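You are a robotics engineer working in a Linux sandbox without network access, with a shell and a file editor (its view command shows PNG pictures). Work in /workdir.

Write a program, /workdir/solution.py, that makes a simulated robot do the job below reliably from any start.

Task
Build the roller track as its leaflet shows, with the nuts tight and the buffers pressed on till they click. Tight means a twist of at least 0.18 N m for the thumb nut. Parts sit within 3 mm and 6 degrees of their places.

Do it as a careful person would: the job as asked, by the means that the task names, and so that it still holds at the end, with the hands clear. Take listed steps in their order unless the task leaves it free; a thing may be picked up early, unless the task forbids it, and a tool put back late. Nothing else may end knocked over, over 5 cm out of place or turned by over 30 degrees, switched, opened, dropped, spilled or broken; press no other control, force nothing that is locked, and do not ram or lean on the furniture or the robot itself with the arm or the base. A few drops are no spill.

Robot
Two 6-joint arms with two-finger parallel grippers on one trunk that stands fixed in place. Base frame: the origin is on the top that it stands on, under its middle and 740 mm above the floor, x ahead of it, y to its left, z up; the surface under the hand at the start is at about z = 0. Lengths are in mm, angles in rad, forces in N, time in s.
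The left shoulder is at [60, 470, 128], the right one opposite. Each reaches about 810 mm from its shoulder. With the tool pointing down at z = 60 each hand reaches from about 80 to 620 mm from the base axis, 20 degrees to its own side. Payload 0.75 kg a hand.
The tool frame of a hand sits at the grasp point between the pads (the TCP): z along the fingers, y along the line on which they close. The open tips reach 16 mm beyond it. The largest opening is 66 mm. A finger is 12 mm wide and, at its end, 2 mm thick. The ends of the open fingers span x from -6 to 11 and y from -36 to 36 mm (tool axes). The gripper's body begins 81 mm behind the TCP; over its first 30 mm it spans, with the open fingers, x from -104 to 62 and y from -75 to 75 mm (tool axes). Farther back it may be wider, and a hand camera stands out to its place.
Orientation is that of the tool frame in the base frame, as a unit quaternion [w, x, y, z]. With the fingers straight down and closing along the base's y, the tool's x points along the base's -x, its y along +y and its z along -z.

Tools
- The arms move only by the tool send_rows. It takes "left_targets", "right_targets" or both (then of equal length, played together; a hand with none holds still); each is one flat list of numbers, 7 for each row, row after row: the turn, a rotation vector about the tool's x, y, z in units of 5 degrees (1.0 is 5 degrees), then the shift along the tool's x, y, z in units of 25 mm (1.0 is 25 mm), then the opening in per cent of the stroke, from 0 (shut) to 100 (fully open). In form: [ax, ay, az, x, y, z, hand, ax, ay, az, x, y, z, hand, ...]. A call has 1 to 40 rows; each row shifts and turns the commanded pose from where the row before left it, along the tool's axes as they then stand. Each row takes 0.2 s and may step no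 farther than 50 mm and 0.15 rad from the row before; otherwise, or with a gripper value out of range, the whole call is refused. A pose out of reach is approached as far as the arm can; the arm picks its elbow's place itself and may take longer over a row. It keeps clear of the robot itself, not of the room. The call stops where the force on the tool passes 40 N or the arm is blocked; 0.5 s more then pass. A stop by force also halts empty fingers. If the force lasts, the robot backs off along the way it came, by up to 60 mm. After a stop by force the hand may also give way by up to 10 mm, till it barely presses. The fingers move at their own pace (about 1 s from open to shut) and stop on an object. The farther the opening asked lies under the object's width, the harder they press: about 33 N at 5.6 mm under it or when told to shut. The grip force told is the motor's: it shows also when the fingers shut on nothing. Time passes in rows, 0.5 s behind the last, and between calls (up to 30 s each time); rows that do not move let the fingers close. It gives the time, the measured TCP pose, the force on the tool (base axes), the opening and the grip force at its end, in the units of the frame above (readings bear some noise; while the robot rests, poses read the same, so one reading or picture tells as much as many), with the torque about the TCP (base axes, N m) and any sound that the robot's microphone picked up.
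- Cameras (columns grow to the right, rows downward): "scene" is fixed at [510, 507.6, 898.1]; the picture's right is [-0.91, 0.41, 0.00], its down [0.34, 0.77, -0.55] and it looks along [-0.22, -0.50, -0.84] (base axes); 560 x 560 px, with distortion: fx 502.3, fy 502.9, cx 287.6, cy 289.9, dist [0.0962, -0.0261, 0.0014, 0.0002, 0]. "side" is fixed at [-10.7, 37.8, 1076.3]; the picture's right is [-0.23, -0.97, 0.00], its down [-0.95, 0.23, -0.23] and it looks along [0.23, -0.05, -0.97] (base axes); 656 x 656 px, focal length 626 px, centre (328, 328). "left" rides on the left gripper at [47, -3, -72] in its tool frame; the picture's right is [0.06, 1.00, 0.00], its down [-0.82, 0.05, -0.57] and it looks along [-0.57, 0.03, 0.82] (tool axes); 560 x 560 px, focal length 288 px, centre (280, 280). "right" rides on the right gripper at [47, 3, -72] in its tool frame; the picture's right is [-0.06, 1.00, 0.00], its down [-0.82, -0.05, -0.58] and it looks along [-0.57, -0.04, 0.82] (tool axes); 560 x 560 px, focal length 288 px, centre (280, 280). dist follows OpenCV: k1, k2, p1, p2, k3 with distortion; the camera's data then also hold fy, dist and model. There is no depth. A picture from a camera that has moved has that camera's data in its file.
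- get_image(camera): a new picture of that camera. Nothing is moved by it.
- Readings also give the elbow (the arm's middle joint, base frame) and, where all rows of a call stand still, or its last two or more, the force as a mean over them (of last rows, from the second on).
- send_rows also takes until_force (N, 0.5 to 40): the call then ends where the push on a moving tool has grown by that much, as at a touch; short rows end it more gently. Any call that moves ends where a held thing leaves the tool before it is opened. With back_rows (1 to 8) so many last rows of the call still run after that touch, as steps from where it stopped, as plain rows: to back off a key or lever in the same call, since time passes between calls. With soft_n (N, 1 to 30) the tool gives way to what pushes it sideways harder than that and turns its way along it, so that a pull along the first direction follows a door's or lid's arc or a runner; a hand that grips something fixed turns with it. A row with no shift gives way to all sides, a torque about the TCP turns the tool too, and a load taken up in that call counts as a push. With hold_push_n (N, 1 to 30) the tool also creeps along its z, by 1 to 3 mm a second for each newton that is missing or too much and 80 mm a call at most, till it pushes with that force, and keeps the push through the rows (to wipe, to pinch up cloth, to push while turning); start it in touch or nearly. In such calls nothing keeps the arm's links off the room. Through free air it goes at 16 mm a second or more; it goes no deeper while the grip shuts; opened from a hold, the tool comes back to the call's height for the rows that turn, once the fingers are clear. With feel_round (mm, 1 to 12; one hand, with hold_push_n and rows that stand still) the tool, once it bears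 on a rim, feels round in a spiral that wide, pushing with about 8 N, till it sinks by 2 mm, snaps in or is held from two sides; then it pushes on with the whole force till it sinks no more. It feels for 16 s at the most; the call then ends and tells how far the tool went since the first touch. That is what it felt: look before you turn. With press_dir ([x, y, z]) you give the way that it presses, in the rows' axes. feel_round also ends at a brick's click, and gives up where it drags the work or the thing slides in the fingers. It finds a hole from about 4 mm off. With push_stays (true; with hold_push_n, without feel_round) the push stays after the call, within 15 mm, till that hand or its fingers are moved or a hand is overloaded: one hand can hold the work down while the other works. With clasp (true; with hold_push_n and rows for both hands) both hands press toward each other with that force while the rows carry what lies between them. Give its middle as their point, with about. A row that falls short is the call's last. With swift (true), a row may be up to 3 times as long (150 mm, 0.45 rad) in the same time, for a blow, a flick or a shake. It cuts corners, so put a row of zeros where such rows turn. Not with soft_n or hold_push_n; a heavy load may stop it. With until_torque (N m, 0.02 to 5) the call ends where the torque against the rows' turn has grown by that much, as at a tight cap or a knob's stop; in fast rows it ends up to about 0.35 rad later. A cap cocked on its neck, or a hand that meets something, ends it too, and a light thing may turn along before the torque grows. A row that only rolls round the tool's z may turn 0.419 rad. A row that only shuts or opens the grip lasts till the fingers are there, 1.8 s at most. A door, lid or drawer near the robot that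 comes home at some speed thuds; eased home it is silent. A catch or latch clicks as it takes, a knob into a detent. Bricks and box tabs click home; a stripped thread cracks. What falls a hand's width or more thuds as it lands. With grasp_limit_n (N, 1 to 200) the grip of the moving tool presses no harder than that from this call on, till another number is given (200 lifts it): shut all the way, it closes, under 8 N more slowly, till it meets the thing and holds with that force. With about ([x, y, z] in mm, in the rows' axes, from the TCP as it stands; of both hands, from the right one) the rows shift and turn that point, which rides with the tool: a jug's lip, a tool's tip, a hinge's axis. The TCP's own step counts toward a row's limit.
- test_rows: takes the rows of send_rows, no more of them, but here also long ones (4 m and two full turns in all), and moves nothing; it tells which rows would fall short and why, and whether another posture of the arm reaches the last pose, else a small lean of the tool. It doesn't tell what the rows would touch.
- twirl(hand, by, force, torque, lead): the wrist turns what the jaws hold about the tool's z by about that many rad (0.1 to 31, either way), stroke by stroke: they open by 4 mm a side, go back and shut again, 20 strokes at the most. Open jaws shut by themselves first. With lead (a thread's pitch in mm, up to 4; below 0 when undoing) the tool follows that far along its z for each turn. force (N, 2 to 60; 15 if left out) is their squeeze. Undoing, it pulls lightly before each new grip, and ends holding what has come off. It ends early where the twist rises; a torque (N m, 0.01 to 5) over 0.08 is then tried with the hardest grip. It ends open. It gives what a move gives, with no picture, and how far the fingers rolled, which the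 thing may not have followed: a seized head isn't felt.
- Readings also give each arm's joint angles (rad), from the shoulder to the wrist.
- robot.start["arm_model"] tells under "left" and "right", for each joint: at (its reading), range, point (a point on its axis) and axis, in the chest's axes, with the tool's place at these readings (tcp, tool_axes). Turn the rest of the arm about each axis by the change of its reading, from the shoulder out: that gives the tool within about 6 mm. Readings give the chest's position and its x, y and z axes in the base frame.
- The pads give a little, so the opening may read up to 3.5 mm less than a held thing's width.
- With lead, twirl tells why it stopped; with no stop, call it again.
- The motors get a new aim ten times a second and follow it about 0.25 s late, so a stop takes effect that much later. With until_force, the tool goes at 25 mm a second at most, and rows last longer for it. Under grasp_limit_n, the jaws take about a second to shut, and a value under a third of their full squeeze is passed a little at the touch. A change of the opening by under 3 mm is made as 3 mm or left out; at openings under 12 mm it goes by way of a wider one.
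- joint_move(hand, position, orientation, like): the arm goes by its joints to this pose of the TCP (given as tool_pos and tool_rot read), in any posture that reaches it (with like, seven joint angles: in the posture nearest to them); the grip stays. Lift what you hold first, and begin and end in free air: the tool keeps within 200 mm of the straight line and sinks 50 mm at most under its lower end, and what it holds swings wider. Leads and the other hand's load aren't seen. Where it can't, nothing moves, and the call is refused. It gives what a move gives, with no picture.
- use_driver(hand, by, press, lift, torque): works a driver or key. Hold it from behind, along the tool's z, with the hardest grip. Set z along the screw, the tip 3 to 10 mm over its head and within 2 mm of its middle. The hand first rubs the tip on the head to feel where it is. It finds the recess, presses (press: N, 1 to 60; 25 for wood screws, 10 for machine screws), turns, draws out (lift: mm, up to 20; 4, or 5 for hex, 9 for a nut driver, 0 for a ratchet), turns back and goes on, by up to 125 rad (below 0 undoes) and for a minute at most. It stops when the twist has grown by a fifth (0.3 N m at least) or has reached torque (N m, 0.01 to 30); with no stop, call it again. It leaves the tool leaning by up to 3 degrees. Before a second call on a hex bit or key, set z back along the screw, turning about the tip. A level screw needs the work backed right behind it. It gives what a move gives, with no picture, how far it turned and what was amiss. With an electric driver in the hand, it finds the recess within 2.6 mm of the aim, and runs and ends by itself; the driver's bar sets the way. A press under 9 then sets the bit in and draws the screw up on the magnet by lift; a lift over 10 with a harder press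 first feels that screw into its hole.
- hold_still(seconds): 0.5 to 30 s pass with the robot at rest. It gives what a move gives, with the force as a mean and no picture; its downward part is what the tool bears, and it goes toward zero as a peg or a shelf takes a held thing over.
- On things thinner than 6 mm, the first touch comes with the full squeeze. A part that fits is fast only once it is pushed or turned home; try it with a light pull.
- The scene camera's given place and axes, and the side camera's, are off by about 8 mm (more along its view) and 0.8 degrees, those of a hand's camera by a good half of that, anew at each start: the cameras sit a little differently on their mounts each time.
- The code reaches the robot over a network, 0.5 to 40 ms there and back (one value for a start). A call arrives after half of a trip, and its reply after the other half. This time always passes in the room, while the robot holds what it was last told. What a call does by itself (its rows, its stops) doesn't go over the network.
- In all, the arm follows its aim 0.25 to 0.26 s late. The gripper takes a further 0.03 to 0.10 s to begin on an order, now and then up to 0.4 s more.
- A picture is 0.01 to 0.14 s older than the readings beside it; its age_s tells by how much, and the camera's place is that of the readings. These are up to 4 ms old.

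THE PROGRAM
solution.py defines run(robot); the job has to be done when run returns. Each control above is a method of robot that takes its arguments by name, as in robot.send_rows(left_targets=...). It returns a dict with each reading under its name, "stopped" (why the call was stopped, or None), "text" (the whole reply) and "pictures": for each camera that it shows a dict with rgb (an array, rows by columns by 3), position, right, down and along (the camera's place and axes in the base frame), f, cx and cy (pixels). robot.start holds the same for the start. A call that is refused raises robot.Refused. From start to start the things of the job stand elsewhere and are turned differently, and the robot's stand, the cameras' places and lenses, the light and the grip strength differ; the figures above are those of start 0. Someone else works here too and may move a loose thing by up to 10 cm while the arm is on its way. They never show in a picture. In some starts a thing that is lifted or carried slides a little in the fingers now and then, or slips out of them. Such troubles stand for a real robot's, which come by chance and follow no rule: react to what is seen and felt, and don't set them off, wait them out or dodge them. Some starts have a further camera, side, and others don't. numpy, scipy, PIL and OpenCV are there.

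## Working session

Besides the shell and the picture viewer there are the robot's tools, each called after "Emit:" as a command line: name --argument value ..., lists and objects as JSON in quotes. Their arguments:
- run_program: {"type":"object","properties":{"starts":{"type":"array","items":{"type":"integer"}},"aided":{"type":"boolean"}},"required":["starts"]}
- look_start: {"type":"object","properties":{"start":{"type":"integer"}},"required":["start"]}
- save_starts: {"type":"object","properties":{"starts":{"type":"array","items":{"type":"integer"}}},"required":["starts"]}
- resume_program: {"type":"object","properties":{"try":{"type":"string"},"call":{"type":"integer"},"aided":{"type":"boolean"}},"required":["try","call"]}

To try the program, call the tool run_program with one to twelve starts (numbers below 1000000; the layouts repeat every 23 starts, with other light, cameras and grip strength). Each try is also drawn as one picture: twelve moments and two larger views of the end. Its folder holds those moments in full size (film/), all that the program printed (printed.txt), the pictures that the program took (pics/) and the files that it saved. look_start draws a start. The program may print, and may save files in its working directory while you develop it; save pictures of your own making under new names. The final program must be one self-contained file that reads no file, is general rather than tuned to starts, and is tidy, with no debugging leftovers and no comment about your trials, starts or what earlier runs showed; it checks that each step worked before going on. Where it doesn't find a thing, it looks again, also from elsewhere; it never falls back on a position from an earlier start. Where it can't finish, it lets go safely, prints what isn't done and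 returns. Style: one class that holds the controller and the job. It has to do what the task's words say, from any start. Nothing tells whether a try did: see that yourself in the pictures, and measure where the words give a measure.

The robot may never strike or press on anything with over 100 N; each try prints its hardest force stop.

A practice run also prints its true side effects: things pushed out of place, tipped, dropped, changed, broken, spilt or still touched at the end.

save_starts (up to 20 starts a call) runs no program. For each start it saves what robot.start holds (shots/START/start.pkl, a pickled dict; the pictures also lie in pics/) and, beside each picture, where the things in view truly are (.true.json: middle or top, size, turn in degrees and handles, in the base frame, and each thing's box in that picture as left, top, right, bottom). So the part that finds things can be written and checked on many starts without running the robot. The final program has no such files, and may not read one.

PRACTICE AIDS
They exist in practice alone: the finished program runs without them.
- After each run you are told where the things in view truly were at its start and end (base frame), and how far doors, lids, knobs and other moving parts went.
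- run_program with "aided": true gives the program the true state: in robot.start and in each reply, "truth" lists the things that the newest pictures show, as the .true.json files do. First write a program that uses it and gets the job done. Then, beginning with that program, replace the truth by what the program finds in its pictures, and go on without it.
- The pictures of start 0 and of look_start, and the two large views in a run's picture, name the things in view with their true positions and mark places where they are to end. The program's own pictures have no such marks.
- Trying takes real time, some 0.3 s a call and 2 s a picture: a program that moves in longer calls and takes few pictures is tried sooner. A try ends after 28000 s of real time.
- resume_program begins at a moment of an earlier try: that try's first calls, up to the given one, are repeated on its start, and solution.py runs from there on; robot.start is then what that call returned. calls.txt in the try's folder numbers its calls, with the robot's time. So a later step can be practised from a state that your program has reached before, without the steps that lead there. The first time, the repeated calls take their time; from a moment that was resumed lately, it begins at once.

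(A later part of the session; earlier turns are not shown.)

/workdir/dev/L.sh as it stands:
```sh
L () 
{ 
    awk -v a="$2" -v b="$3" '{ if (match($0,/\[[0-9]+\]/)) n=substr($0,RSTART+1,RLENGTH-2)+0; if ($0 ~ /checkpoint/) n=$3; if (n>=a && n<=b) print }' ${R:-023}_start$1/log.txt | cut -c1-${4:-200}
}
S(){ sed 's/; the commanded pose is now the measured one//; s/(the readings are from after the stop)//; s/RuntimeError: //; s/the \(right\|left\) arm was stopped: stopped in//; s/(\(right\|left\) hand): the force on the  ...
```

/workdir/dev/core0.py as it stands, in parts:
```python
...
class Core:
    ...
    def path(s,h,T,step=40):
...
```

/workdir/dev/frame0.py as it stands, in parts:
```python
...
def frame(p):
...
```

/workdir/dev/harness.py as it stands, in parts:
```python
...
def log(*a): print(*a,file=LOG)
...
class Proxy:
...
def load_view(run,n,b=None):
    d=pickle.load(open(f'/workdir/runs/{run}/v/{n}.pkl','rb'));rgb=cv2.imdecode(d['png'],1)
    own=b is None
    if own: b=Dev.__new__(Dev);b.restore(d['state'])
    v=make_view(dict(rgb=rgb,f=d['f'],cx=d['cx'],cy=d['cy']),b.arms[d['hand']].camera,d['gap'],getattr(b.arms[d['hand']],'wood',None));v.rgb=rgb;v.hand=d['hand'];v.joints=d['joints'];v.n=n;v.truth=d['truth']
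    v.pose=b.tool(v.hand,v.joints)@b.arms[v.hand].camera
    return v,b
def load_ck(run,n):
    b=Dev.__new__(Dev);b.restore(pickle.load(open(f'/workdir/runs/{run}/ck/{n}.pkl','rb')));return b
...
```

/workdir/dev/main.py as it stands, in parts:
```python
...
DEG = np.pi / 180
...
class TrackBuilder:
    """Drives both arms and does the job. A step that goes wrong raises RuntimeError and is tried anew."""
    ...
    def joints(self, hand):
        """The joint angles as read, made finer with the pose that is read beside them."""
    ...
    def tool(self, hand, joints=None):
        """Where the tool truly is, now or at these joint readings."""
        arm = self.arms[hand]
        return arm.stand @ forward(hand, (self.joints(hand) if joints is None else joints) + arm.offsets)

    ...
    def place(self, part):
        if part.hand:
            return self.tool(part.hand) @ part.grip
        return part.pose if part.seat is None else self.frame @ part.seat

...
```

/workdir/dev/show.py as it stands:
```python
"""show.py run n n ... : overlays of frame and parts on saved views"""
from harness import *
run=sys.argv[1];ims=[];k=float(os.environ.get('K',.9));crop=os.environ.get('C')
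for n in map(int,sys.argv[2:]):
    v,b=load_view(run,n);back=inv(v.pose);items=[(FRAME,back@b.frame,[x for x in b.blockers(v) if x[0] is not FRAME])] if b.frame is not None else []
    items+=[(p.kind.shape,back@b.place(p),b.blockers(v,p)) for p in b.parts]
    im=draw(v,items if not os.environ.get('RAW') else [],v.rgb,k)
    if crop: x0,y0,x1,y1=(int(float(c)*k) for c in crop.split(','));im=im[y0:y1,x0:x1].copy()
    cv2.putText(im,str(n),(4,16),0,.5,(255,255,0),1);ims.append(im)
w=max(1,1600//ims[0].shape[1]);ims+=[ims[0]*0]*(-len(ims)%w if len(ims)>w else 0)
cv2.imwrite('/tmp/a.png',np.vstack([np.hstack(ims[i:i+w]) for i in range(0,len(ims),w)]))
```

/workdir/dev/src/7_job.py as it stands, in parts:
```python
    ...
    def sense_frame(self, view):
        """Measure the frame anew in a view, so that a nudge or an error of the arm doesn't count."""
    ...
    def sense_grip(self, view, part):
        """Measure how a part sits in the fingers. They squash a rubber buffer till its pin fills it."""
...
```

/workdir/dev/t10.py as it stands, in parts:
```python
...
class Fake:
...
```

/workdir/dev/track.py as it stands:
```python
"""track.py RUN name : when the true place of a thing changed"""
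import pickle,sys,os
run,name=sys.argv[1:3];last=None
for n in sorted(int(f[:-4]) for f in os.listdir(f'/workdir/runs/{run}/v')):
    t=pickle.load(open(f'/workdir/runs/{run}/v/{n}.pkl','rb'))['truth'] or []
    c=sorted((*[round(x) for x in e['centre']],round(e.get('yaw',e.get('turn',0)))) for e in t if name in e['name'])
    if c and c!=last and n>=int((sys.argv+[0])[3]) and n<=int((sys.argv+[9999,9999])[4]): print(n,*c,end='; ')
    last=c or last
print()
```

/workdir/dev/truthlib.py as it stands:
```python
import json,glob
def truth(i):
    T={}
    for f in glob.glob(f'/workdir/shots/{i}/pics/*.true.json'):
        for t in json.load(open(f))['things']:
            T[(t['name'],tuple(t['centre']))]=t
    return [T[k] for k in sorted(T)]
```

```bash
cd /workdir/runs; . ../dev/L.sh; R=026; echo ---86; L 86 400 9999 190 | S | grep -v "frame 0" | tail -52; tail -12 026_start86/log.txt | cut -c1-160
```

```text
---86
    [402] part 0.97/58 True d [-4.2  1.1  1.1 -0.   0.  -0.1]
== checkpoint 402 t=673.9 buffer
  plan buffer at [116.  16.  12.] right cost 8.4 tilt 60 direct
    [405] part 0.97/58 True d [-0.2 -0.5 -0.3 -0.1  0.  -0.3]
    [407] settle 2x miss [-0.3 -0.8 -1.1] rot [-0.1  0.3 -0.1] F [0.5, -3.6, 0.2]
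    [408] part 0.95/58 True d [ 0.2 -0.2 -0.7 -0.2  0.   0.1]
    [412] settle 4x miss [-0.5 -0.1  0.8] rot [ 0.  -0.  -0.3] F [-1.0, -2.4, 0.8]
    [417] grip 0.94/33 d [-1.6  0.3 -1.1 -0.6  0.8 -1. ] w 17.9 in frame [130.6  34.5  91.2]
    [421] settle 4x miss [ 0.9 -0.7  1.5] rot [-0.2 -0.3 -0.2] F [-2.0, 0.4, 1.4]
    [422] grip 0.91/33 d [-0.  -0.   0.  -0.   0.  -0.1] w 20.3 in frame [131.   31.   74.4]
    [423] settle 1x miss [-0.3 -0.  -1.2] rot [ 0.2 -0.3  0.2] F [-1.8, 0.5, 1.3]
    [425] grip 0.91/33 d [ 1.1 -0.  -1.9  0.  -3.4  0. ] w 20.3 in frame [130.7  34.1  70.3]
    [427] grip 0.95/35 d [ 0.7  0.  -0.5  0.3 -6.6  0.6] w 20.3 in frame [129.9  35.5  69.7]
    [429] grip 0.91/34 d [-0.8 -0.1  1.8  0.   3.   0.1] w 20.3 in frame [133.   30.3  68.5]
    [432] settle 3x miss [-0.2  0.8 -0.5] rot [0.1 0.4 0.3] F [-0.6, -0.4, -4.0]
    [433] grip 0.96/34 d [-0.3 -0.1  0.5  0.   1.   0.1] w 20.3 in frame [131.7  32.2  76. ]
    [441] settle 8x miss [-0.6 -0.1 -2.6] rot [0.1 0.5 0.2] F [0.0, 0.0, -2.5]
    [443] grip 0.93/37 d [ 0.7  0.  -0.2  0.3 -5.2  0.6] w 20.3 in frame [129.   34.   68.4]
    [445] grip 0.94/38 d [ 0.3  0.  -0.6  0.  -1.   0. ] w 20.3 in frame [130.2  33.3  68.8]
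    [447] grip 0.94/38 d [-0.2  0.   0.4  0.   0.4  0. ] w 20.3 in frame [132.8  28.8  72.7]
    [449] settle 2x miss [-0.5  0.9 -1.3] rot [ 0.8 -0.3  0.1] F [2.3, -0.4, -3.3]
    [450] grip 0.95/37 d [ 0.   0.   0.1  0.  -0.1  0. ] w 20.3 in frame [133.8  32.3  77.2]
    [458] settle 8x miss [ 1.6 -0.   0.6] rot [-0.  -0.6 -0.1] F [-0.4, 1.0, 1.8]
    [460] grip 0.91/38 d [ 0.5 -0.  -0.9  0.  -1.6  0.1] w 20.3 in frame [132.3  32.1  67.4]
  [461] send_rows {} STOPPED stopped in row 2  at 48 N  
  !! mishap [461]  row 2  at 48 N ; the commanded
== checkpoint 461 t=748.1 buffer
Traceback (most recent call last):
  File "solution.py", line 10, in run
== checkpoint 461 t=748.1 failed
  File "/workdir/dev/harness.py", line 85, in plan
    s.checkpoint(part.name);p=super().plan(part,seat);log(f'  plan {part.name} at {s.place(part)[:3,3].round()} {p.stance.hand} cost {p.cost:.1f} tilt {np.arcco
                              ~~~~~~~~~~~~^^^^^^^^^^^
  File "/workdir/dev/main.py", line 1352, in plan
    for spot in self.stopovers(part, {hand for hand, _ in ends}) if starts and ends else ():
                ~~~~~~~~~~~~~~^^^^^^^^^^^^^^^^^^^^^^^^^^^^^^^^^^
  File "/workdir/dev/main.py", line 1336, in stopovers
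    poses += [part.pose] * (part.pose[2, 3] < 30) + [shift(Z * 6) @ pose for pose in poses]
             ~~~~~~~~~~~~^~~~~~~~~~~~~~~~~~~~~~~~
TypeError: can't multiply sequence by non-int of type 'numpy.bool'

== checkpoint 461 t=748.1 real=1116 cpu=209 failed
```

```bash
cd /workdir/runs; . ../dev/L.sh; R=026; echo ---81; L 81 165 9999 170 | S | uniq | head -14; cd ../dev; python track.py 026_start81 steel 160 200 | tail -5
```

```text
---81
    [168] settle 8x miss [-0.5  0.4  0.1] rot [-0.9  0.   0. ] F [-1.5, 5.2, -1.3]
    [169] grip 0.88/48 d [-0.1  0.  -0.   0.   0.1 -0. ] w 27.1 in frame [-6.1 -0.4 62.2]
    [169] frame 0.89/25 d [ 0.1 -0.2  0.2  0.   0.  -0.1]
    [177] settle 8x miss [ 0.3 -0.3 -1. ] rot [-1.1  0.3  0. ] F [-2.7, 5.5, -1.8]
    [179] grip 0.85/48 d [ 0.1 -0.  -0.1 -0.   0.   0. ] w 27.1 in frame [-5.8 -0.5 48. ]
    [179] frame 0.94/18 d [ 0.  0.  0. -0. -0.  0.]
    [181] lower True F [0.7, 0.5, 13.1] h 0.5
    [181] home True F [0.7, 0.5, 13.1] h 0.5
    [185] frame 0.89/166 d [-0.1  0.  -0.  -0.   0.1  0. ]
    [185] part 0.85/75 True d [ 0.4  0.4  0.6  0.   0.1 -0. ]
    [185] SITS steel roller True [-0.5 -0.3  0.6]
== checkpoint 185 t=263.0 steel roller
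  !! mishap [185] no way to bring the steel roller to its place ['advance:1703', 'plan:1365']
== checkpoint 186 t=266.0 steel roller
160 (231, -169, 44, -93) (234, -124, 44, -93) (240, -35, 82, 87) (336, 275, 22, -11); 169 (231, -169, 44, -93) (234, -124, 44, -93) (240, -33, 62, 87) (336, 275, 22, -11); 179 (231, -169, 44, -93) (234, -124, 44, -93) (240, -32, 48, 87) (336, 275, 22, -11); 185 (231, -169, 44, -93) (234, -124, 44, -93) (240, -31, 43, 86) (336, 275, 22, -11); 
```

```bash
cd /workdir/dev; export OMP_NUM_THREADS=1; python - <<'E'
from t10 import *
b=load_ck('026_start81',186);b.robot=Proxy(Fake())
for p in b.parts:
    if 'roller' in p.name: print(p.name,p.done,b.place(p)[:3,3].round(1),b.place(p)[:3,0].round(2),p.lost,p.mishaps)
print(b.fixtures['tray'][1][:3,3],b.fixtures['tray'][1][:3,0])
E
cd ../runs; . ../dev/L.sh; R=026; L 81 80 165 150 | S | grep -v "frame 0\|settle\|grip"; cd ../dev; K=1.4 C=130,60,430,330 python show.py 026_start86 422 425 427 443 460 402; python track.py 026_start86 buffer 400 470
```

```text
steel roller True [241.8 -29.7  43.3] [-1.    0.05 -0.  ] False 0
steel roller True [ 236.9 -121.6   43.4] [-1.    0.05 -0.  ] False 0
steel roller True [ 234.4 -167.6   43.5] [-1.    0.05 -0.  ] False 0
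steel roller False [335.3 271.8  12.3] [ 0.18  0.98 -0.01] False 15
brake roller False [249.1 293.5  22.3] [ 0.18  0.98 -0.  ] False 0
brake roller False [422.2 262.7  22. ] [ 0.18  0.98 -0.  ] False 0
[356.92 271.87   0.  ] [0.18 0.98 0.  ]
== checkpoint 86 t=122.9 steel roller
  plan steel roller at [333. 266.  22.] left cost 2.2 tilt 0 direct
    [89] part 0.69/69 True d [ 1.9  6.1 -9.6 -0.6  0.1 -0. ]
  !! mishap [89] the steel roller lies differently than planned for ['advance:1705', 'pick:1467', 'grasp:1446']
== checkpoint 90 t=144.5 steel roller
  !! mishap [90] no way to bring the steel roller to its place ['advance:1703', 'plan:1365']
== checkpoint 90 t=144.5 steel roller
  plan steel roller at [292. 285.  22.] left cost 2.1 tilt 0 direct
    [93] part 0.85/76 True d [ 0.2 -0.1 -0.7  0.1 -0.  -0. ]
    [95] part 0.87/68 True d [-0.1 -0.2  0.2  0.  -0.   0.1]
    [111] lower True F [-1.6, 8.9, 9.4] h 0.3
    [111] home True F [-1.6, 8.9, 9.4] h 0.3
    [115] part 0.88/75 True d [-0.5  1.1  0.1  0.   0.   0.2]
    [115] SITS steel roller True [ 0.3 -0.4  0.1]
== checkpoint 115 t=173.2 steel roller
  plan steel roller at [379. 270.  22.] left cost 1.5 tilt 0 direct
    [118] part 0.90/69 True d [ 0.3  0.9 -0.2 -0.   0.  -0. ]
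    [121] part 0.91/68 True d [-0.   0.2 -0.2 -0.   0.  -0.1]
    [143] lower True F [-1.0, 4.0, 12.0] h 0.4
    [143] home True F [-1.0, 4.0, 12.0] h 0.4
    [146] part 0.84/75 True d [ 0.6  0.1  0.4  0.   0.1 -0.1]
    [146] SITS steel roller True [-0.8  0.3  0.4]
== checkpoint 146 t=210.9 steel roller
  plan steel roller at [466. 254.  22.] left cost 1.0 tilt 0 direct
    [150] part 0.83/75 True d [-0.3  0.4 -0.8 -0.2  0.   0.1]
    [153] part 0.88/68 True d [-0.  -0.  -0.  -0.2  0.  -0. ]
402 (114, 18, 11, 169) (238, -255, 52, -22); 417 (238, -255, 52, -22) (305, -253, 91, -99); 422 (238, -255, 52, -22) (301, -253, 73, -99); 425 (238, -255, 52, -22) (305, -252, 68, -99); 427 (238, -255, 52, -22) (306, -251, 68, -97); 429 (238, -255, 52, -22) (301, -255, 67, -98); 433 (238, -255, 52, -22) (302, -254, 75, -97); 443 (238, -255, 52, -22) (304, -251, 68, -97); 445 (238, -255, 52, -22) (304, -252, 68, -97); 447 (238, -255, 52, -22) (299, -255, 72, -97); 450 (238, -255, 52, -22) (303, -256, 77, -98); 460 (238, -255, 52, -22) (303, -254, 66, -98); 
```

View /tmp/a.png

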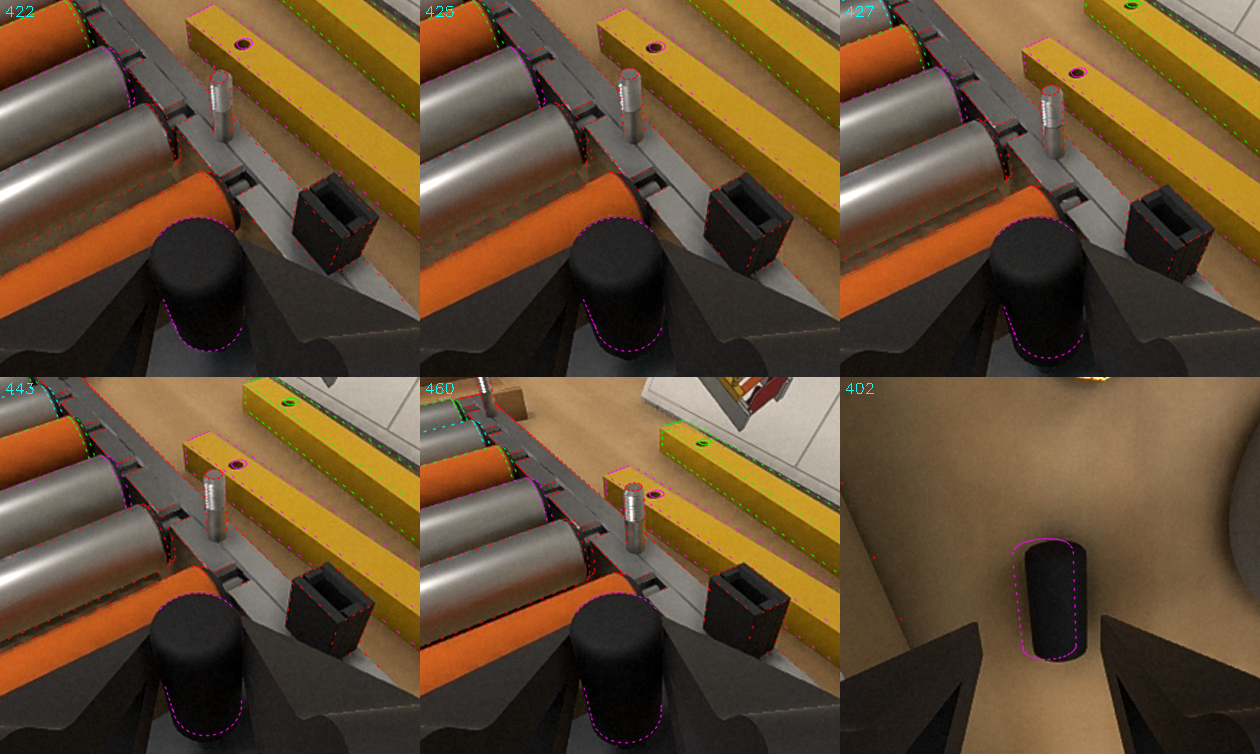

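```bash
cd /workdir/dev; export OMP_NUM_THREADS=1; cat > t53.py <<'E'
from harness import *
import re
def segs(run,kind):
    cur=None
    for l in open(f'../runs/{run}/log.txt'):
        m=re.match(r'  plan (.*) at (\[.*?\]) (\w+) cost (\S+) tilt (\d+) (\w+)',l)
        if m:
            if cur: yield cur
            cur=[m] if kind in m[1] else None
        elif cur: cur.append(l)
    if cur: yield cur
if __name__=='__main__':
  for run in sorted(glob.glob('../runs/'+sys.argv[1]+'*')):
    run=os.path.basename(run)
    for s in segs(run,sys.argv[2]):
        if s[0][6]!='direct': continue
        g=[re.match(r'\s+\[(\d+)\] grip (\S+) d \[(.*?)\] w (\S+) in frame \[(.*)\]',l) for l in s[1:]];g=[x for x in g if x]
        if not g: continue
        v,b=load_view(run,int(g[min(1,len(g)-1)][1]));p=[p for p in b.parts if p.hand][0];T=b.tool(p.hand)
        pr=[l.split('press')[1].strip() for l in s[1:] if ' press ' in l]
        print(run[-2:],g[0][1],s[0][3][0],'tilt',s[0][5],'lean %.0f'%(np.arccos(-T[2,2])/DEG),'j',b.joints(p.hand).round(1),'looks',len(g),'rot',[round(float(x[3].split()[4])) for x in g[2:7]],'w',[x[4] for x in g[1:4]],pr[0][:30] if pr else '')
E
python t53.py 026 buffer; python t53.py 023 buffer
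```

```text
70 318 r tilt 52 lean 52 j [0.5 0.  2.3 0.9 1.4 0.8] looks 3 rot [0] w ['20.7', '20.9'] True F [-1.4, -7.0, 24.2] h -2
70 352 r tilt 60 lean 60 j [0.2 0.1 2.4 1.2 1.2 0.8] looks 3 rot [-1] w ['20.2', '20.5'] True F [-5.9, -9.3, 24.2] h 0.
72 367 r tilt 52 lean 51 j [ 0.4  0.1  2.3  1.2  0.9 -2. ] looks 4 rot [0, 1] w ['18.1', '18.2', '20.9'] True F [-11.2, -13.6, 23.9] h 
72 398 r tilt 60 lean 61 j [0.4 0.2 2.2 1.1 1.3 0.8] looks 4 rot [0, 0] w ['20.0', '20.3', '20.3'] True F [-8.8, -12.9, 30.7] h 0
74 315 l tilt 52 lean 51 j [0.9 0.2 2.1 1.2 1.1 1. ] looks 3 rot [0] w ['20.2', '20.2'] True F [2.6, 15.0, 20.3] h 1.3
74 342 r tilt 38 lean 38 j [1.2 0.6 1.2 0.7 1.  1.7] looks 3 rot [0] w ['20.8', '20.8'] True F [-2.5, -5.1, 16.8] h 1.
78 283 r tilt 45 lean 45 j [0.7 0.3 1.9 0.6 1.5 0.8] looks 3 rot [-2] w ['18.8', '20.4'] True F [1.9, -3.8, 18.9] h -0.
78 310 r tilt 60 lean 60 j [0.5 0.  2.5 1.6 0.9 0.8] looks 3 rot [0] w ['20.4', '20.6'] True F [-4.7, -8.2, 11.8] h 1.
79 295 r tilt 52 lean 53 j [0.7 0.3 1.9 1.  1.2 0.9] looks 3 rot [-1] w ['17.8', '19.6'] True F [-1.4, -10.2, 21.0] h 0
79 343 r tilt 52 lean 51 j [ 1.4  0.3  1.9 -1.1  1.   1.9] looks 3 rot [0] w ['19.9', '20.3'] True F [-9.8, -10.1, 24.6] h 0
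80 335 l tilt 60 lean 60 j [ 1.6  0.1  2.5 -1.9  0.7 -0.7] looks 4 rot [-2, -1] w ['20.2', '20.2', '20.2'] True F [-6.5, 20.0, 26.3] h 0.
80 373 r tilt 38 lean 38 j [1.3 0.5 1.5 0.6 0.7 1.9] looks 3 rot [0] w ['20.9', '20.9'] True F [-3.2, -13.3, 21.9] h 0
84 415 r tilt 60 lean 60 j [0.3 0.  2.5 0.9 1.4 0.6] looks 3 rot [-1] w ['20.2', '20.2'] True F [0.3, -14.7, 30.0] h 0.
84 449 r tilt 52 lean 51 j [ 0.2 -0.2  2.6  1.1  1.   0.9] looks 3 rot [-4] w ['20.4', '20.4'] True F [-8.9, -19.2, 27.1] h 1
85 303 r tilt 45 lean 45 j [ 1.3 -0.   2.3 -1.1  1.  -1.1] looks 3 rot [-7] w ['18.9', '20.1'] True F [-6.4, -8.0, 20.6] h 0.
85 374 r tilt 60 lean 60 j [ 1.6 -0.   2.5 -1.4  1.1  2.4] looks 3 rot [0] w ['20.4', '20.7'] True F [-6.7, -11.1, 22.2] h -
86 369 r tilt 52 lean 51 j [ 0.3  0.1  2.2  0.8  1.4 -2.4] looks 3 rot [0] w ['17.7', '19.8'] True F [0.1, -5.5, 17.6] h 1.6
86 417 r tilt 60 lean 59 j [ 0.4 -0.2  2.8  2.   0.7  0.6] looks 11 rot [-3, -7, 3, 1, -5] w ['20.3', '20.3', '20.3'] 
46 283 r tilt 60 lean 60 j [ 1.3  0.1  2.3 -1.5  0.9 -0.9] looks 4 rot [-3, -3] w ['18.2', '18.2', '20.3'] 
46 314 r tilt 60 lean 60 j [ 0.5  0.1  2.4  1.5  0.9 -2.4] looks 3 rot [0] w ['20.3', '20.8'] True F [-5.0, -19.9, 21.7] h -
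49 314 r tilt 60 lean 60 j [ 1.2  0.1  2.5 -1.8  0.8 -0.6] looks 7 rot [-2, -5, 1, 0, 0] w ['21.1', '21.1', '21.1'] True F [-12.8, -7.6, 15.7] h 1
49 373 r tilt 52 lean 52 j [ 1.4  0.1  2.3 -1.2  1.1  2.3] looks 3 rot [1] w ['21.1', '21.1'] True F [-7.7, -8.9, 21.0] h -0
51 300 r tilt 38 lean 38 j [1.3 0.5 1.5 0.7 0.9 1.7] looks 8 rot [0, -3, 0, 0, -1] w ['20.2', '20.5', '20.4'] True F [3.6, -20.0, 25.4] h 4.
51 347 r tilt 38 lean 38 j [1.2 0.6 1.2 0.7 1.1 1.7] looks 3 rot [0] w ['20.9', '20.9'] True F [-2.0, -17.1, 22.0] h 1
56 301 r tilt 60 lean 59 j [0.7 0.3 2.1 1.3 1.1 0.8] looks 22 rot [-4, -2, 1, 1, -3] w ['17.9', '18.1', '18.1'] 
57 345 l tilt 60 lean 59 j [ 1.5  0.   2.4 -1.9  0.7 -0.7] looks 4 rot [-2, -1] w ['20.2', '20.5', '20.5'] True F [-7.8, 16.1, 19.8] h 1.
57 386 r tilt 38 lean 38 j [1.3 0.5 1.5 0.6 0.7 1.9] looks 3 rot [0] w ['20.9', '20.9'] True F [-2.1, -11.8, 18.7] h 0
58 263 r tilt 45 lean 46 j [ 1.4  0.8  1.  -0.8  1.2 -1.6] looks 3 rot [0] w ['18.7', '19.8'] True F [-7.8, -20.7, 20.0] h -
58 296 r tilt 52 lean 53 j [ 1.1  0.5  1.6  1.2  0.6 -1.5] looks 16 rot [1, 1, 1, 0, 0] w ['20.5', '20.9', '20.9'] False F [-5.7, -4.6, 28.4] h -
61 420 r tilt 52 lean 48 j [ 0.4 -0.1  2.5  0.9  1.2  0.8] looks 2 rot [] w ['17.0'] 
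61 433 r tilt 48 lean 53 j [0.6 0.2 2.1 0.5 1.6 0.5] looks 2 rot [] w ['16.8'] 
61 447 r tilt 53 lean 55 j [ 0.3 -0.   2.5  0.9  1.3  0.6] looks 2 rot [] w ['16.8'] 
61 461 r tilt 56 lean 59 j [0.3 0.  2.5 1.  1.3 0.6] looks 3 rot [-10] w ['16.8', '17.2'] 
61 499 r tilt 52 lean 52 j [0.5 0.1 2.3 0.6 1.5 0.6] looks 3 rot [-2] w ['17.5', '19.8'] True F [8.6, -3.8, 16.6] h 4.6
62 302 r tilt 45 lean 46 j [ 1.3 -0.   2.3 -1.1  1.  -1.1] looks 3 rot [-1] w ['18.2', '20.2'] True F [-11.5, -9.4, 18.4] h 2
62 352 r tilt 60 lean 60 j [ 1.6 -0.   2.5 -1.4  1.1  2.4] looks 4 rot [1, 0] w ['19.8', '20.2', '20.2'] True F [-4.9, -10.4, 28.0] h -
63 362 r tilt 60 lean 56 j [ 0.2 -0.   2.5  1.1  1.1  0.7] looks 2 rot [] w ['17.1'] 
63 376 r tilt 56 lean 56 j [ 0.2 -0.   2.5  1.2  1.1  0.6] looks 10 rot [-2, -8, 0, 0, -1] w ['17.1', '17.1', '17.1'] 
63 435 r tilt 60 lean 60 j [ 0.2 -0.   2.5  1.2  1.2 -2.5] looks 4 rot [1, 0] w ['17.6', '19.6', '20.3'] True F [-6.8, -18.1, 32.9] h 0
63 488 r tilt 60 lean 56 j [ 0.4 -0.2  2.7  1.9  0.6  0.7] looks 11 rot [-6, -1, 2, 0, -2] w ['20.3', '20.3', '20.3'] True F [-6.6, -6.7, 28.8] h 0.
68 298 r tilt 60 lean 61 j [ 0.4  0.   2.5  1.8  0.8 -2.4] looks 11 rot [0, 0, 0, 0, 0] w ['17.2', '17.2', '17.2'] 
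68 367 r tilt 45 lean 45 j [0.5 0.1 2.2 0.9 1.1 1.1] looks 3 rot [-2] w ['19.9', '20.4'] True F [1.4, -16.7, 26.2] h 3.
```

```bash
cd /workdir/runs; . ../dev/L.sh; R=026; grep -n "mishap" 026_start79/log.txt | cut -c1-150; L 79 715 830 150 | S | grep -v "frame 0.[6-9]" | tail -60
```

```text
323:  !! mishap [589] RuntimeError: the fingers slid off the nut ['mount:1727', 'advance:1709', 'leave:1647', 'push_home:1568', 'screw_on:1617']
418:  !! mishap [743] RuntimeError: the thumb nut isn't where it was ['mount:1727', 'advance:1705', 'pick:1467', 'grasp:1443', 'sense_part:1391']
453:  !! mishap [812] RuntimeError: the thumb nut isn't where it was ['mount:1727', 'advance:1709', 'leave:1647', 'push_home:1568', 'screw_on:1621', '
    [715] settle 3x miss [ 0.1 -0.7  1.2] rot [0.3 0.2 0.2] F [-3.9, -6.2, -1.5]
    [717] roll 5.58 False twist 0.02 lag 0.009 w 24.5 nut z [78.9]
    [720] part 0.87/57 True d [ 0.   0.4 -0.6 -0.   0.   0. ]
    [721] settle 1x miss [-0.3 -0.   2. ] rot [0.4 0.4 0.3] F [-0.5, -0.2, -0.2]
  [723] send_rows {'until_torque': 0.11} STOPPED stopped in row 10 (right hand): the torque grew by the amount asked; the commanded pose is now the me
    [723] roll 5.61 True twist -0.15 lag 0.000 w 24.8 nut z [77.8]
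    [726] part 0.83/57 True d [0.2 1.  0.7 0.  0.  0. ]
    [728] settle 2x miss [-0.1  0.2  1.5] rot [ 0.2 -0.1 -0. ] F [4.0, 5.9, 0.5]
    [730] roll 0.04 False twist 0.27 lag 0.034 w 24.5 nut z [77.5]
    [731] roll 0.01 False twist 0.26 lag 0.031 w 24.5 nut z [77.5]
    [732] roll 0.01 False twist 0.30 lag 0.038 w 24.5 nut z [77.5]
    [733] roll 0.01 False twist 0.31 lag 0.037 w 24.5 nut z [77.5]
    [733] home True F [2.5, 2.8, 0.0] h 1.4
== checkpoint 737 t=1073.8 thumb nut
  plan thumb nut at [ 280. -271.    9.] right cost 5.4 tilt 0 via [ 90. -75.   9.]
    [740] part 0.85/52 True d [-0.7 -0.1  0.5  0.  -0.  -0. ]
    [742] settle 2x miss [0.2 0.2 0.3] rot [-0.   0.1 -0.2] F [0.3, -0.1, 2.1]
    [743] part 0.24/58 False d [0.5 2.3 0.7 0.  0.  0. ]
  !! mishap [743] the thumb nut isn't where it was ['advance:1705', 'pick:1467', 'grasp:1443', 'sense_part:1391']
    [751] part 0.94/51 True d [-0.3  0.2  0.  -0.   0.   0. ]
    [751] part 0.16/51 False d [-1.4 -5.5 -0.3  0.4 -0.3 -0. ]
== checkpoint 751 t=1101.7 thumb nut
  plan thumb nut at [ 237. -318.    9.] right cost 5.7 tilt 0 via [ 90. -75.   9.]
    [753] part 0.90/54 True d [-0.  -0.4  0.5  0.  -0.  -0. ]
    [755] settle 2x miss [-0.1  0.8  1.4] rot [-0.   0.1 -0.1] F [1.3, 0.3, 1.6]
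    [756] part 0.87/57 True d [ 0.5  0.4  0.4  0.  -0.1 -0. ]
    [758] settle 2x miss [ 0.7 -0.2  0.1] rot [-0.   0.  -0.2] F [0.5, -0.4, 2.1]
    [763] grip 0.86/40 d [-0.1  0.   0.2  0.  -0.9 -0. ] w 25.5 in frame [ 113.5 -167.    42.6]
    [764] settle 1x miss [-0.5  0.2  0.4] rot [-0.2  0.2  0.2] F [-0.7, 0.5, 1.8]
    [766] lower True F [-0.3, -1.2, 10.3] h 0.3
    [766] home True F [-0.3, -1.2, 10.3] h 0.3
    [770] part 0.89/58 True d [ 0.4 -0.1  0.9  0.   0.  -0. ]
== checkpoint 770 t=1126.3 thumb nut
  plan thumb nut at [ 90. -75.  10.] left cost 1.1 tilt 0 direct
    [774] part 0.86/58 True d [-0.3 -0.9  0.1  0.  -0.  -0. ]
    [777] settle 3x miss [-0.4 -0.1 -1. ] rot [ 0.4 -0.2  0.1] F [-1.4, 6.7, -1.0]
    [778] part 0.84/58 True d [ 0.4  0.2  0.9  0.1 -0.1 -0. ]
    [781] settle 3x miss [ 0.3  0.1 -0.4] rot [ 0.   0.5 -0.1] F [-0.5, 7.3, -0.8]
    [786] grip 0.92/40 d [-4.1 -0.   4.  -0.1  1.3  0. ] w 24.1 in frame [-123.7  -76.9  101.5]
    [787] settle 1x miss [ 0.7 -0.8  0. ] rot [-0.3 -0.5 -0.1] F [0.8, -0.1, 1.3]
    [788] grip 0.92/40 d [ 0.2 -0.  -0.4  0.   0.4  0. ] w 24.1 in frame [-121.1  -78.8   93.8]
    [796] settle 8x miss [ 0.2 -1.1 -1.3] rot [-0.1 -0.6 -0.1] F [-0.2, -1.0, -0.9]
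    [798] grip 0.88/40 d [ 0.8 -0.  -0.4 -0.  -2.9  0. ] w 24.1 in frame [-118.7  -77.1   84.8]
    [800] grip 0.90/40 d [ 0.3  0.  -0.1 -0.  -1.9 -0. ] w 24.1 in frame [-118.4  -77.3   84.8]
    [802] lower True F [2.2, -4.7, 12.0] h 7.9
    [802] roll room [-2.8  2.8]
    [806] roll 5.30 False twist 0.03 lag 0.022 w 24.5 nut z [83.2]
    [809] part 0.48/58 False d [ 4.5 12.   6.7 -0.4  0.3 -0. ]
  !! mishap [812] the thumb nut isn't where it was ['advance:1709', 'leave:1647', 'push_home:1568', 'screw_on:1621', 'cent
    [817] part 0.51/51 False d [-2.4  4.4 -2.9 -0.5 -0.2 -0. ]
    [819] part 0.54/51 False d [-5.6  1.2 -1.1 -0.  -1.4 -0. ]
    [821] part 0.00/0 False d [0. 0. 0. 0. 0. 0.]
    [824] part 0.61/59 False d [ 0.2 -0.9 -0.8  0.2  1.1  0. ]
    [827] part 0.00/0 False d [-0. -0. -0.  0.  0.  0.]
    [829] part 0.00/0 False d [ 0.  0. -0.  0.  0.  0.]
```

```bash
cd /workdir/dev; export OMP_NUM_THREADS=1; python track.py 026_start79 nut 780 830; K=1.6 C=140,110,440,350 python show.py 026_start79 786 788 798 800 809 824; cd ../runs; . ../dev/L.sh; R=026; L 79 784 812 150 | S | grep "frame 0"
```

```text
786 (179, 166, 103, -172) (185, -20, 77, 44) (523, -416, 9, 14); 788 (179, 165, 94, -171) (185, -20, 77, 44) (523, -416, 9, 14); 798 (180, 162, 85, -171) (185, -20, 77, 44) (523, -416, 9, 14); 800 (180, 162, 85, -172) (185, -20, 77, 44) (523, -416, 9, 14); 809 (185, -20, 77, 44) (186, 177, 80, 31) (523, -416, 9, 14); 
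    [786] frame 0.82/141 d [-1.6  1.6 -0.1  0.  -0.1  0.3]
    [788] frame 0.79/124 d [ 1.4 -0.8  0.  -0.  -0.  -0.2]
    [798] frame 0.79/110 d [ 0.   0.1  0.1 -0.1 -0.2 -0. ]
    [800] frame 0.82/119 d [ 0.  -0.   0.1 -0.   0.1  0.1]
    [809] frame 0.82/109 d [-3.4  4.3 -0.5  0.1  0.1  2.1]
```

View /tmp/a.png

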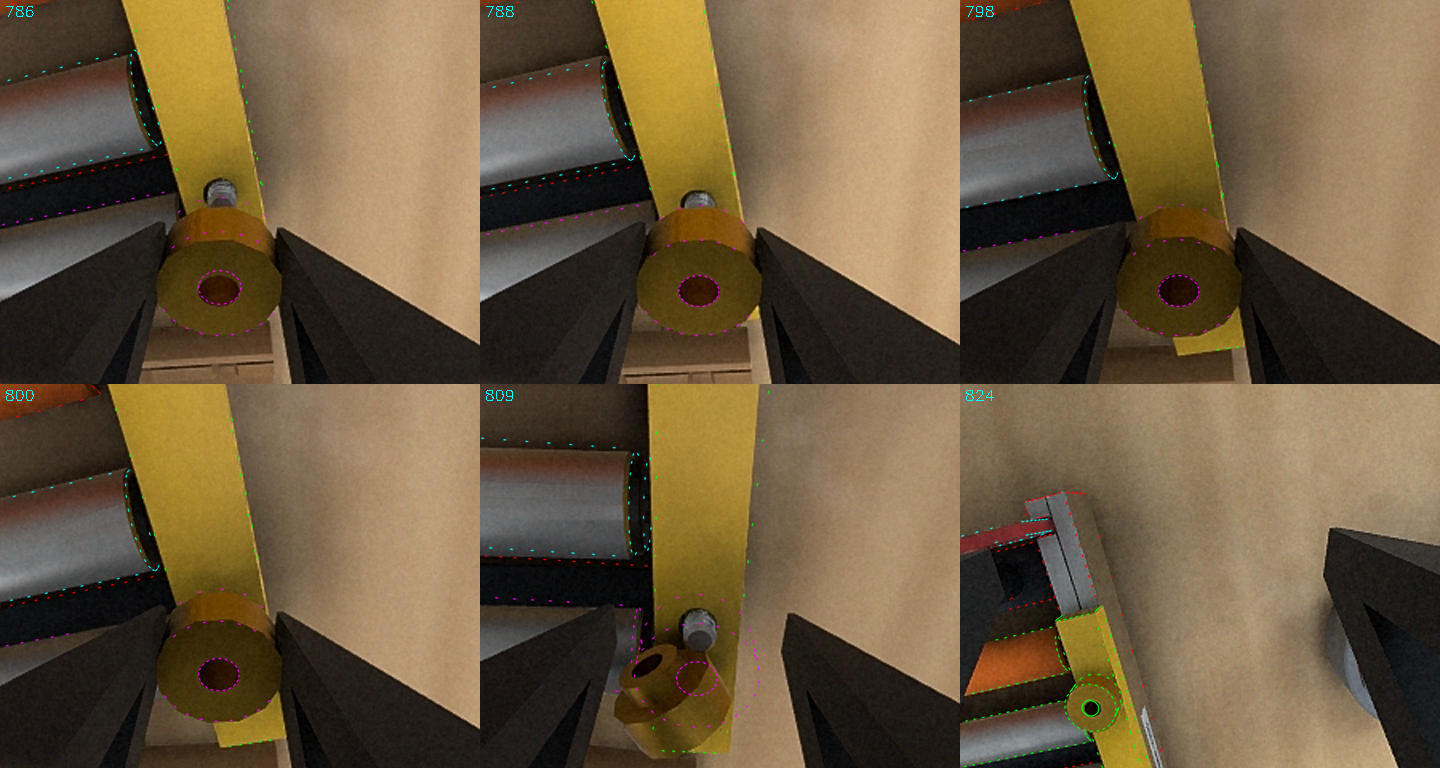

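```bash
cd /workdir/dev; export OMP_NUM_THREADS=1; cat > t54.py <<'E'
from t53 import *
for run in sorted(glob.glob('../runs/023*')+glob.glob('../runs/026*')):
    run=os.path.basename(run);out=[]
    for s in segs(run,'nut'):
        if s[0][6]!='direct': continue
        i=next((k for k,l in enumerate(s[1:]) if ' lower ' in l),None)
        if i is None: continue
        g=[re.match(r'\s+\[(\d+)\] grip (\S+) d \[(.*?)\] w (\S+) in frame \[(.*)\]',l) for l in s[1:i+1]];g=[x for x in g if x]
        v,b=load_view(run,int(g[-1][1]));p=[p for p in b.parts if p.hand][0];TrackBuilder.sense_grip(b,v,p);TrackBuilder.sense_frame(b,v)
        m=min((b.place(p)-b.frame@st for st in STEPS['thumb nut']),key=lambda m:norm(m[:3,3]))[:3,3]
        ok='!' if any('mishap' in l for l in s[1:]) else ''
        out.append(f'{norm(m[:2]):.1f}/{m[2]:.1f}({len(g)}){ok}')
    if out: print(run[-2:],' '.join(out))
E
python t54.py; cd ../runs; for f in 0{19,20,21,22,23,26}_*/log.txt; do awk -v f=$f '/  plan /{p=$0} /mishap.*(left the tool|slipped out)/{print f, substr(p,8,40), substr($0,12,80)}' $f; done 2>/dev/null| sed 's/RuntimeError: the .* arm was stopped://'
```

```text
46 0.4/7.7(3) 0.4/7.2(3) 0.3/7.8(3) 1.1/8.2(4)
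49 0.2/7.2(3) 0.7/7.7(3) 1.0/6.4(3) 1.0/6.9(3)
51 0.4/7.2(3) 0.1/7.5(3) 0.1/7.2(3) 0.3/7.4(3)
57 0.4/6.6(3) 0.3/7.3(3)! 0.4/6.9(3) 0.6/7.9(3)!
58 0.5/7.0(3) 0.1/7.8(3) 0.8/8.2(3) 0.3/8.5(3)
62 0.1/7.9(3) 0.2/7.5(3) 0.4/7.5(3) 0.5/8.2(3)
68 0.2/7.1(3) 0.1/7.5(3) 0.5/7.1(3) 0.9/7.1(4)
70 0.5/6.8(3) 0.6/7.9(3) 0.4/7.2(3) 0.4/7.4(3)
72 0.2/7.4(3) 0.5/8.2(3) 1.0/6.9(3) 1.1/7.4(3)
74 0.7/6.4(3) 0.4/8.1(3) 0.1/7.3(3) 0.2/7.8(3)!
78 0.3/8.0(3) 0.0/7.4(3) 0.3/8.4(3)! 0.6/6.9(3)
79 0.6/8.1(3)! 0.4/8.1(3) 2.1/7.7(4)!
80 0.0/6.8(3) 0.2/7.1(3) 0.3/7.7(3) 0.8/7.5(3)
84 0.5/7.8(7) 0.4/7.3(3) 0.9/7.0(3) 0.6/7.1(3)
85 0.3/7.8(3) 0.3/8.3(3) 0.5/7.6(3) 0.4/7.7(3)
020_start7/log.txt thumb nut at [208.  40.  77.] left cost   [804]  stopped in row 6 (left hand): the
020_start7/log.txt thumb nut at [206.  42.  93.] right cost  [1167] RuntimeError: the thumb nut slipped out ['mount:1598', 'advance:1587', '
021_start23/log.txt brake roller at [192. 285.  22.] left co  [219]  stopped in row 7 (left hand): the
021_start23/log.txt brake roller at [190. 289.  27.] left co  [230]  stopped in row 5 (left hand): the
021_start23/log.txt brake roller at [190. 289.  26.] left co  [244]  stopped in row 11 (left hand): th
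021_start23/log.txt buffer at [150. -90.  12.] right cost 4.  [431] RuntimeError: the buffer slipped out ['mount:1635', 'advance:1616', 'set_
021_start34/log.txt buffer at [ 511. -275.   12.] right cost  [278]  stopped in row 4 (right hand): t
023_start56/log.txt buffer at [ 158. -242.   12.] right cost  [279]  stopped in row 9 (right hand): t
023_start57/log.txt rail at [458. -47.   9.] right cost 1.7   [508]  stopped in row 6 (right hand): t
023_start62/log.txt thumb nut at [ 337. -445.    9.] right c  [687]  stopped in row 1 (right hand): t
023_start68/log.txt thumb nut at [154. -44.   9.] left cost   [718]  stopped in row 6 (left hand): the
```

```bash
cd /workdir/runs; . ../dev/L.sh; R=026; grep "mishap" 026_start{74,78,84}/log.txt | cut -c1-140 | S; L 79 572 590 130 | S | grep -v "frame 0.[6-9]"; echo; n=$(grep -m1 mishap 026_start74/log.txt | sed 's/.*mishap \[\([0-9]*\).*/\1/'); L 74 $((n-16)) $n 130 | S| grep -v "frame 0.[6-9]"; echo; n=$(grep -m1 mishap 026_start78/log.txt | sed 's/.*mishap \[\([0-9]*\).*/\1/'); L 78 $((n-22)) $n 130 | S
```

```text
026_start74/log.txt:  !! mishap [894] the fingers slid off the nut ['advance:1709', 'leave:1647', 'push_home:156
026_start78/log.txt:  !! mishap [664] the nut or the frame has shifted ['advance:1709', 'leave:1647', 'push_home
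026_start78/log.txt:  !! mishap [919] the flag isn't where it was ['advance:1709', 'leave:1659', 'sense_part:139
026_start78/log.txt:  !! mishap [934] the flag isn't where it was ['advance:1700', 'leave:1659', 'sense_part:139
026_start78/log.txt:  !! mishap [951] the flag isn't where it was ['advance:1700', 'leave:1659', 'sense_part:139
026_start78/log.txt:  !! mishap [981] the flag isn't where it was ['advance:1709', 'leave:1659', 'sense_part:139
026_start78/log.txt:  !! mishap [998] the flag isn't where it was ['advance:1700', 'leave:1659', 'sense_part:139
026_start84/log.txt:  !! mishap [1035] the flag isn't where it was ['advance:1709', 'leave:1659', 'sense_part:13
    [572] roll 0.04 False twist 0.01 lag 0.020 w 25.5 nut z [78.0]
    [573] roll 0.04 False twist 0.00 lag 0.026 w 25.2 nut z [78.0]
    [574] roll 0.04 False twist 0.04 lag 0.022 w 24.8 nut z [78.0]
    [575] roll 0.04 False twist 0.04 lag 0.026 w 24.5 nut z [78.0]
    [576] roll 0.04 False twist 0.04 lag 0.020 w 24.1 nut z [78.0]
    [577] roll 0.04 False twist 0.12 lag 0.031 w 24.1 nut z [78.0]
    [578] roll 0.04 False twist 0.11 lag 0.031 w 24.1 nut z [78.0]
    [579] roll 0.04 False twist 0.19 lag 0.033 w 24.1 nut z [78.0]
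    [580] roll 0.01 False twist 0.17 lag 0.034 w 24.1 nut z [78.0]
    [581] roll 0.01 False twist 0.19 lag 0.035 w 24.1 nut z [78.0]
    [582] roll 0.01 False twist 0.22 lag 0.031 w 24.1 nut z [78.0]
    [583] roll 0.01 False twist 0.23 lag 0.035 w 24.1 nut z [78.0]
    [584] roll 0.01 False twist 0.26 lag 0.035 w 24.1 nut z [78.0]
    [585] roll 0.01 False twist 0.27 lag 0.036 w 24.1 nut z [78.0]
  [587] send_rows {'until_torque': 0.11} STOPPED stopped in row 7 (right hand): the torque grew by the amount asked; the commanded
    [587] roll 5.13 True twist 0.03 lag 0.000 w 18.9 nut z [78.0]
  !! mishap [589] the fingers slid off the nut ['advance:1709', 'leave:1647', 'push_home:1568', 'screw
    [589] SITS thumb nut True [0. 0. 0.]

    [878] roll 0.01 False twist 0.11 lag 0.017 w 25.9 nut z [77.8]
    [879] roll 0.04 False twist 0.09 lag 0.017 w 25.6 nut z [77.8]
    [880] roll 0.04 False twist -0.03 lag 0.008 w 25.3 nut z [77.8]
    [881] roll 0.04 False twist -0.04 lag 0.011 w 25.0 nut z [77.8]
    [882] roll 0.04 False twist 0.03 lag 0.006 w 24.6 nut z [77.8]
    [883] roll 0.04 False twist 0.03 lag 0.011 w 24.3 nut z [77.8]
    [884] roll 0.04 False twist 0.04 lag 0.014 w 24.3 nut z [77.8]
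    [885] roll 0.04 False twist 0.10 lag 0.019 w 24.0 nut z [77.8]
    [886] roll 0.04 False twist 0.16 lag 0.023 w 24.0 nut z [77.8]
    [887] roll 0.01 False twist 0.16 lag 0.024 w 24.0 nut z [77.8]
    [888] roll 0.01 False twist 0.16 lag 0.027 w 24.0 nut z [77.8]
    [889] roll 0.01 False twist 0.25 lag 0.026 w 24.0 nut z [77.8]
    [890] roll 0.01 False twist 0.24 lag 0.026 w 24.0 nut z [77.8]
  [892] send_rows {'until_torque': 0.11} STOPPED stopped in row 7 (left hand): the torque grew by the amount asked; the commanded 
    [892] roll 5.03 True twist -0.04 lag -0.000 w 19.5 nut z [77.8]
  !! mishap [894] the fingers slid off the nut ['advance:1709', 'leave:1647', 'push_home:1568', 'screw
    [894] SITS thumb nut True [0. 0. 0.]

    [642] grip 0.92/42 d [-0.1 -0.   0.5 -0.  -1.1  0. ] w 26.0 in frame [-123.9  -76.6  109.5]
    [642] frame 0.81/136 d [ 0.2  0.4  0.1  0.  -0.2  0. ]
    [646] settle 4x miss [-0.8  0.1  0.6] rot [ 0.8 -0.9  0.1] F [-0.2, 3.6, 0.7]
    [647] grip 0.89/42 d [ 0.5  0.1 -0.2  0.  -1.5 -0. ] w 26.0 in frame [-120.2  -77.1   93.1]
    [647] frame 0.79/108 d [-0.3  0.1 -0.1 -0.  -0.   0.1]
    [650] settle 3x miss [0.1 0.  1.1] rot [-0.  -0.1  0. ] F [0.5, -3.5, 0.1]
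    [652] grip 0.90/42 d [ 0.1 -0.   0.2 -0.  -1.4  0. ] w 26.0 in frame [-120.6  -78.3   85.1]
    [652] frame 0.83/104 d [-0.3 -0.  -0.3  0.   0.1 -0. ]
    [654] lower True F [-0.9, -12.6, 7.2] h 8.1
    [654] roll room [-1.6  2.8]
    [658] roll 3.30 False twist 0.05 lag 0.012 w 24.4 nut z [77.5]
    [661] frame 0.74/100 d [ 2.  -5.5  0.9 -0.  -0.   1.7]
    [661] part 0.79/47 True d [ 0.7 -0.   0.4 -0.   0.   0. ]
  !! mishap [664] the nut or the frame has shifted ['advance:1709', 'leave:1647', 'push_home:1568', 's
    [664] SITS thumb nut True [0.2 0.6 8. ]
```

```bash
cd /workdir/runs; . ../dev/L.sh; R=026; L 78 895 935 130 | S | grep -v "settle"; grep -h "witness\|part .* d" 026_start{72,70,74,85,84}/log.txt | grep -A1 witness | grep part | cut -c1-90; cd ../dev; K=1 python show.py 026_start78 916 | true; cp /tmp/a.png /tmp/b.png;  K=1 python show.py 026_start84 1032; python -c "
import cv2,numpy as np
cv2.imwrite('/tmp/a.png',np.hstack([cv2.imread('/tmp/b.png'),cv2.imread('/tmp/a.png')]))"
```

```text
    [895] part 0.93/63 True d [ 0.3 -0.2 -0.1 -0.1 -0.2 -0.3]
    [901] witness at [-169. -160.  203.]
    [902] grip 0.93/27 d [-0.1 -0.  -0.2  0.   0.2 -0. ] w 4.0 in frame [127.5  79.5 155.9]
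    [902] frame 0.86/350 d [ 0.4  0.6 -0.1  0.   0.1  0. ]
    [903] frame 0.84/541 d [-0.6  0.2 -0.2  0.1 -0.  -0. ]
    [903] gripW 0.72/37 d [ 0.1  0.  -0.6 -0.1  0.1 -0. ] w 4.0 in frame [126.7  79.  156.8]
    [906] grip 0.93/27 d [-0.  -0.   0.5  0.  -0.  -0. ] w 4.0 in frame [127.9  79.  137.4]
    [906] frame 0.86/318 d [ 0.1  0.  -0.3 -0.   0.  -0. ]
    [907] frame 0.83/533 d [-0.5  0.6 -0.2  0.2 -0.   0. ]
    [907] gripW 0.71/62 d [-0.7 -0.   0.2  0.  -0.1 -0. ] w 4.0 in frame [128.5  79.  137.6]
    [911] grip 0.94/27 d [ 0.6  0.  -0.   0.   0.   0.1] w 4.0 in frame [127.3  79.2 126.3]
    [911] frame 0.85/312 d [-0.4  0.2  0.2  0.   0.  -0. ]
    [912] frame 0.84/533 d [-0.1  0.4 -0.4  0.2 -0.1  0.1]
    [912] gripW 0.67/67 d [-0.1  0.  -0.6 -0.   0.1 -0.1] w 4.0 in frame [127.6  79.1 126.7]
    [915] lower True F [0.5, 0.9, 5.6] h 0.3
    [915] home True F [0.5, 0.9, 5.6] h 0.3
    [919] frame 0.83/536 d [-0.1  0.4 -0.4  0.2 -0.1  0.1]
    [919] part 0.68/65 False d [ 0.5 -0.1 -0.1  0.2  0.5  1.5]
  !! mishap [919] the flag isn't where it was ['advance:1709', 'leave:1659', 'sense_part:1391']
    [924] part 0.80/53 True d [ 0.2  0.9 -1.6  0.3 -0.1 -0.2]
    [924] SITS flag True [-0.3  0.4 -1.6]
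    [926] part 0.92/52 True d [-0.4 -0.2  0.4 -0.  -0.   0.3]
    [928] part 0.91/34 True d [ 0.1 -0.1  0.3 -0.  -0.1 -0.2]
    [931] witness at [-167. -159.  205.]
    [931] lower True F [0.8, 0.3, 4.7] h -1.4
    [931] home True F [0.8, 0.3, 4.7] h -1.4
    [934] frame 0.83/505 d [-0.2  0.4 -0.5  0.2 -0.   0.1]
    [934] part 0.70/68 False d [ 0.6 -0.7 -0.1 -0.2  0.5  1.6]
  !! mishap [934] the flag isn't where it was ['advance:1700', 'leave:1659', 'sense_part:1391']
    [468] part 0.87/62 True d [ 0.1  0.6 -0.9 -0.3  0.6 -0.7]
    [1009] part 0.64/86 True d [ 1.3  0.4 -0.2 -1.   0.5 -1.4]
    [395] part 0.93/54 True d [ 0.3  0.3 -0.8 -0.3  0.1  0.1]
    [916] part 0.66/67 True d [-0.5  0.6 -0.3 -1.5  0.3 -1.9]
    [397] part 0.84/78 True d [ 0.6 -0.4 -0.2  0.8  0.3  0.2]
    [950] part 0.87/86 True d [-0.9 -0.2  0.   0.2 -0.9  0.3]
    [421] part 0.92/62 True d [ 0.1  0.2 -0.9  0.   0.5 -0.5]
    [957] part 0.65/86 True d [ 1.2  0.8 -0.  -1.2  0.2 -1.4]
    [502] part 0.90/54 True d [-0.1 -0.1 -0.9 -0.4 -0.   0. ]
    [1035] part 0.68/56 False d [ 0.9 -0.4  0.   0.1  0.4  2. ]
    [1051] part 0.88/55 True d [-0.1 -0.5 -0.2 -0.   0.2 -0.3]Traceback (most recent call last):
  File "/workdir/dev/show.py", line 5, in <module>
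    v,b=load_view(run,n);back=inv(v.pose);items=[(FRAME,back@b.frame,[x for x in b.blockers(v) if x[0] is not FRAME])] if b.frame is not None else []
        ~~~~~~~~~^^^^^^^
  File "/workdir/dev/harness.py", line 87, in load_view
    d=pickle.load(open(f'/workdir/runs/{run}/v/{n}.pkl','rb'));rgb=cv2.imdecode(d['png'],1)
                  ~~~~^^^^^^^^^^^^^^^^^^^^^^^^^^^^^^^^^^^^^^^
FileNotFoundError: [Errno 2] No such file or directory: '/workdir/runs/026_start78/v/916.pkl'
Traceback (most recent call last):
  File "/workdir/dev/show.py", line 5, in <module>
    v,b=load_view(run,n);back=inv(v.pose);items=[(FRAME,back@b.frame,[x for x in b.blockers(v) if x[0] is not FRAME])] if b.frame is not None else []
        ~~~~~~~~~^^^^^^^
  File "/workdir/dev/harness.py", line 87, in load_view
    d=pickle.load(open(f'/workdir/runs/{run}/v/{n}.pkl','rb'));rgb=cv2.imdecode(d['png'],1)
                  ~~~~^^^^^^^^^^^^^^^^^^^^^^^^^^^^^^^^^^^^^^^
FileNotFoundError: [Errno 2] No such file or directory: '/workdir/runs/026_start84/v/1032.pkl'
```

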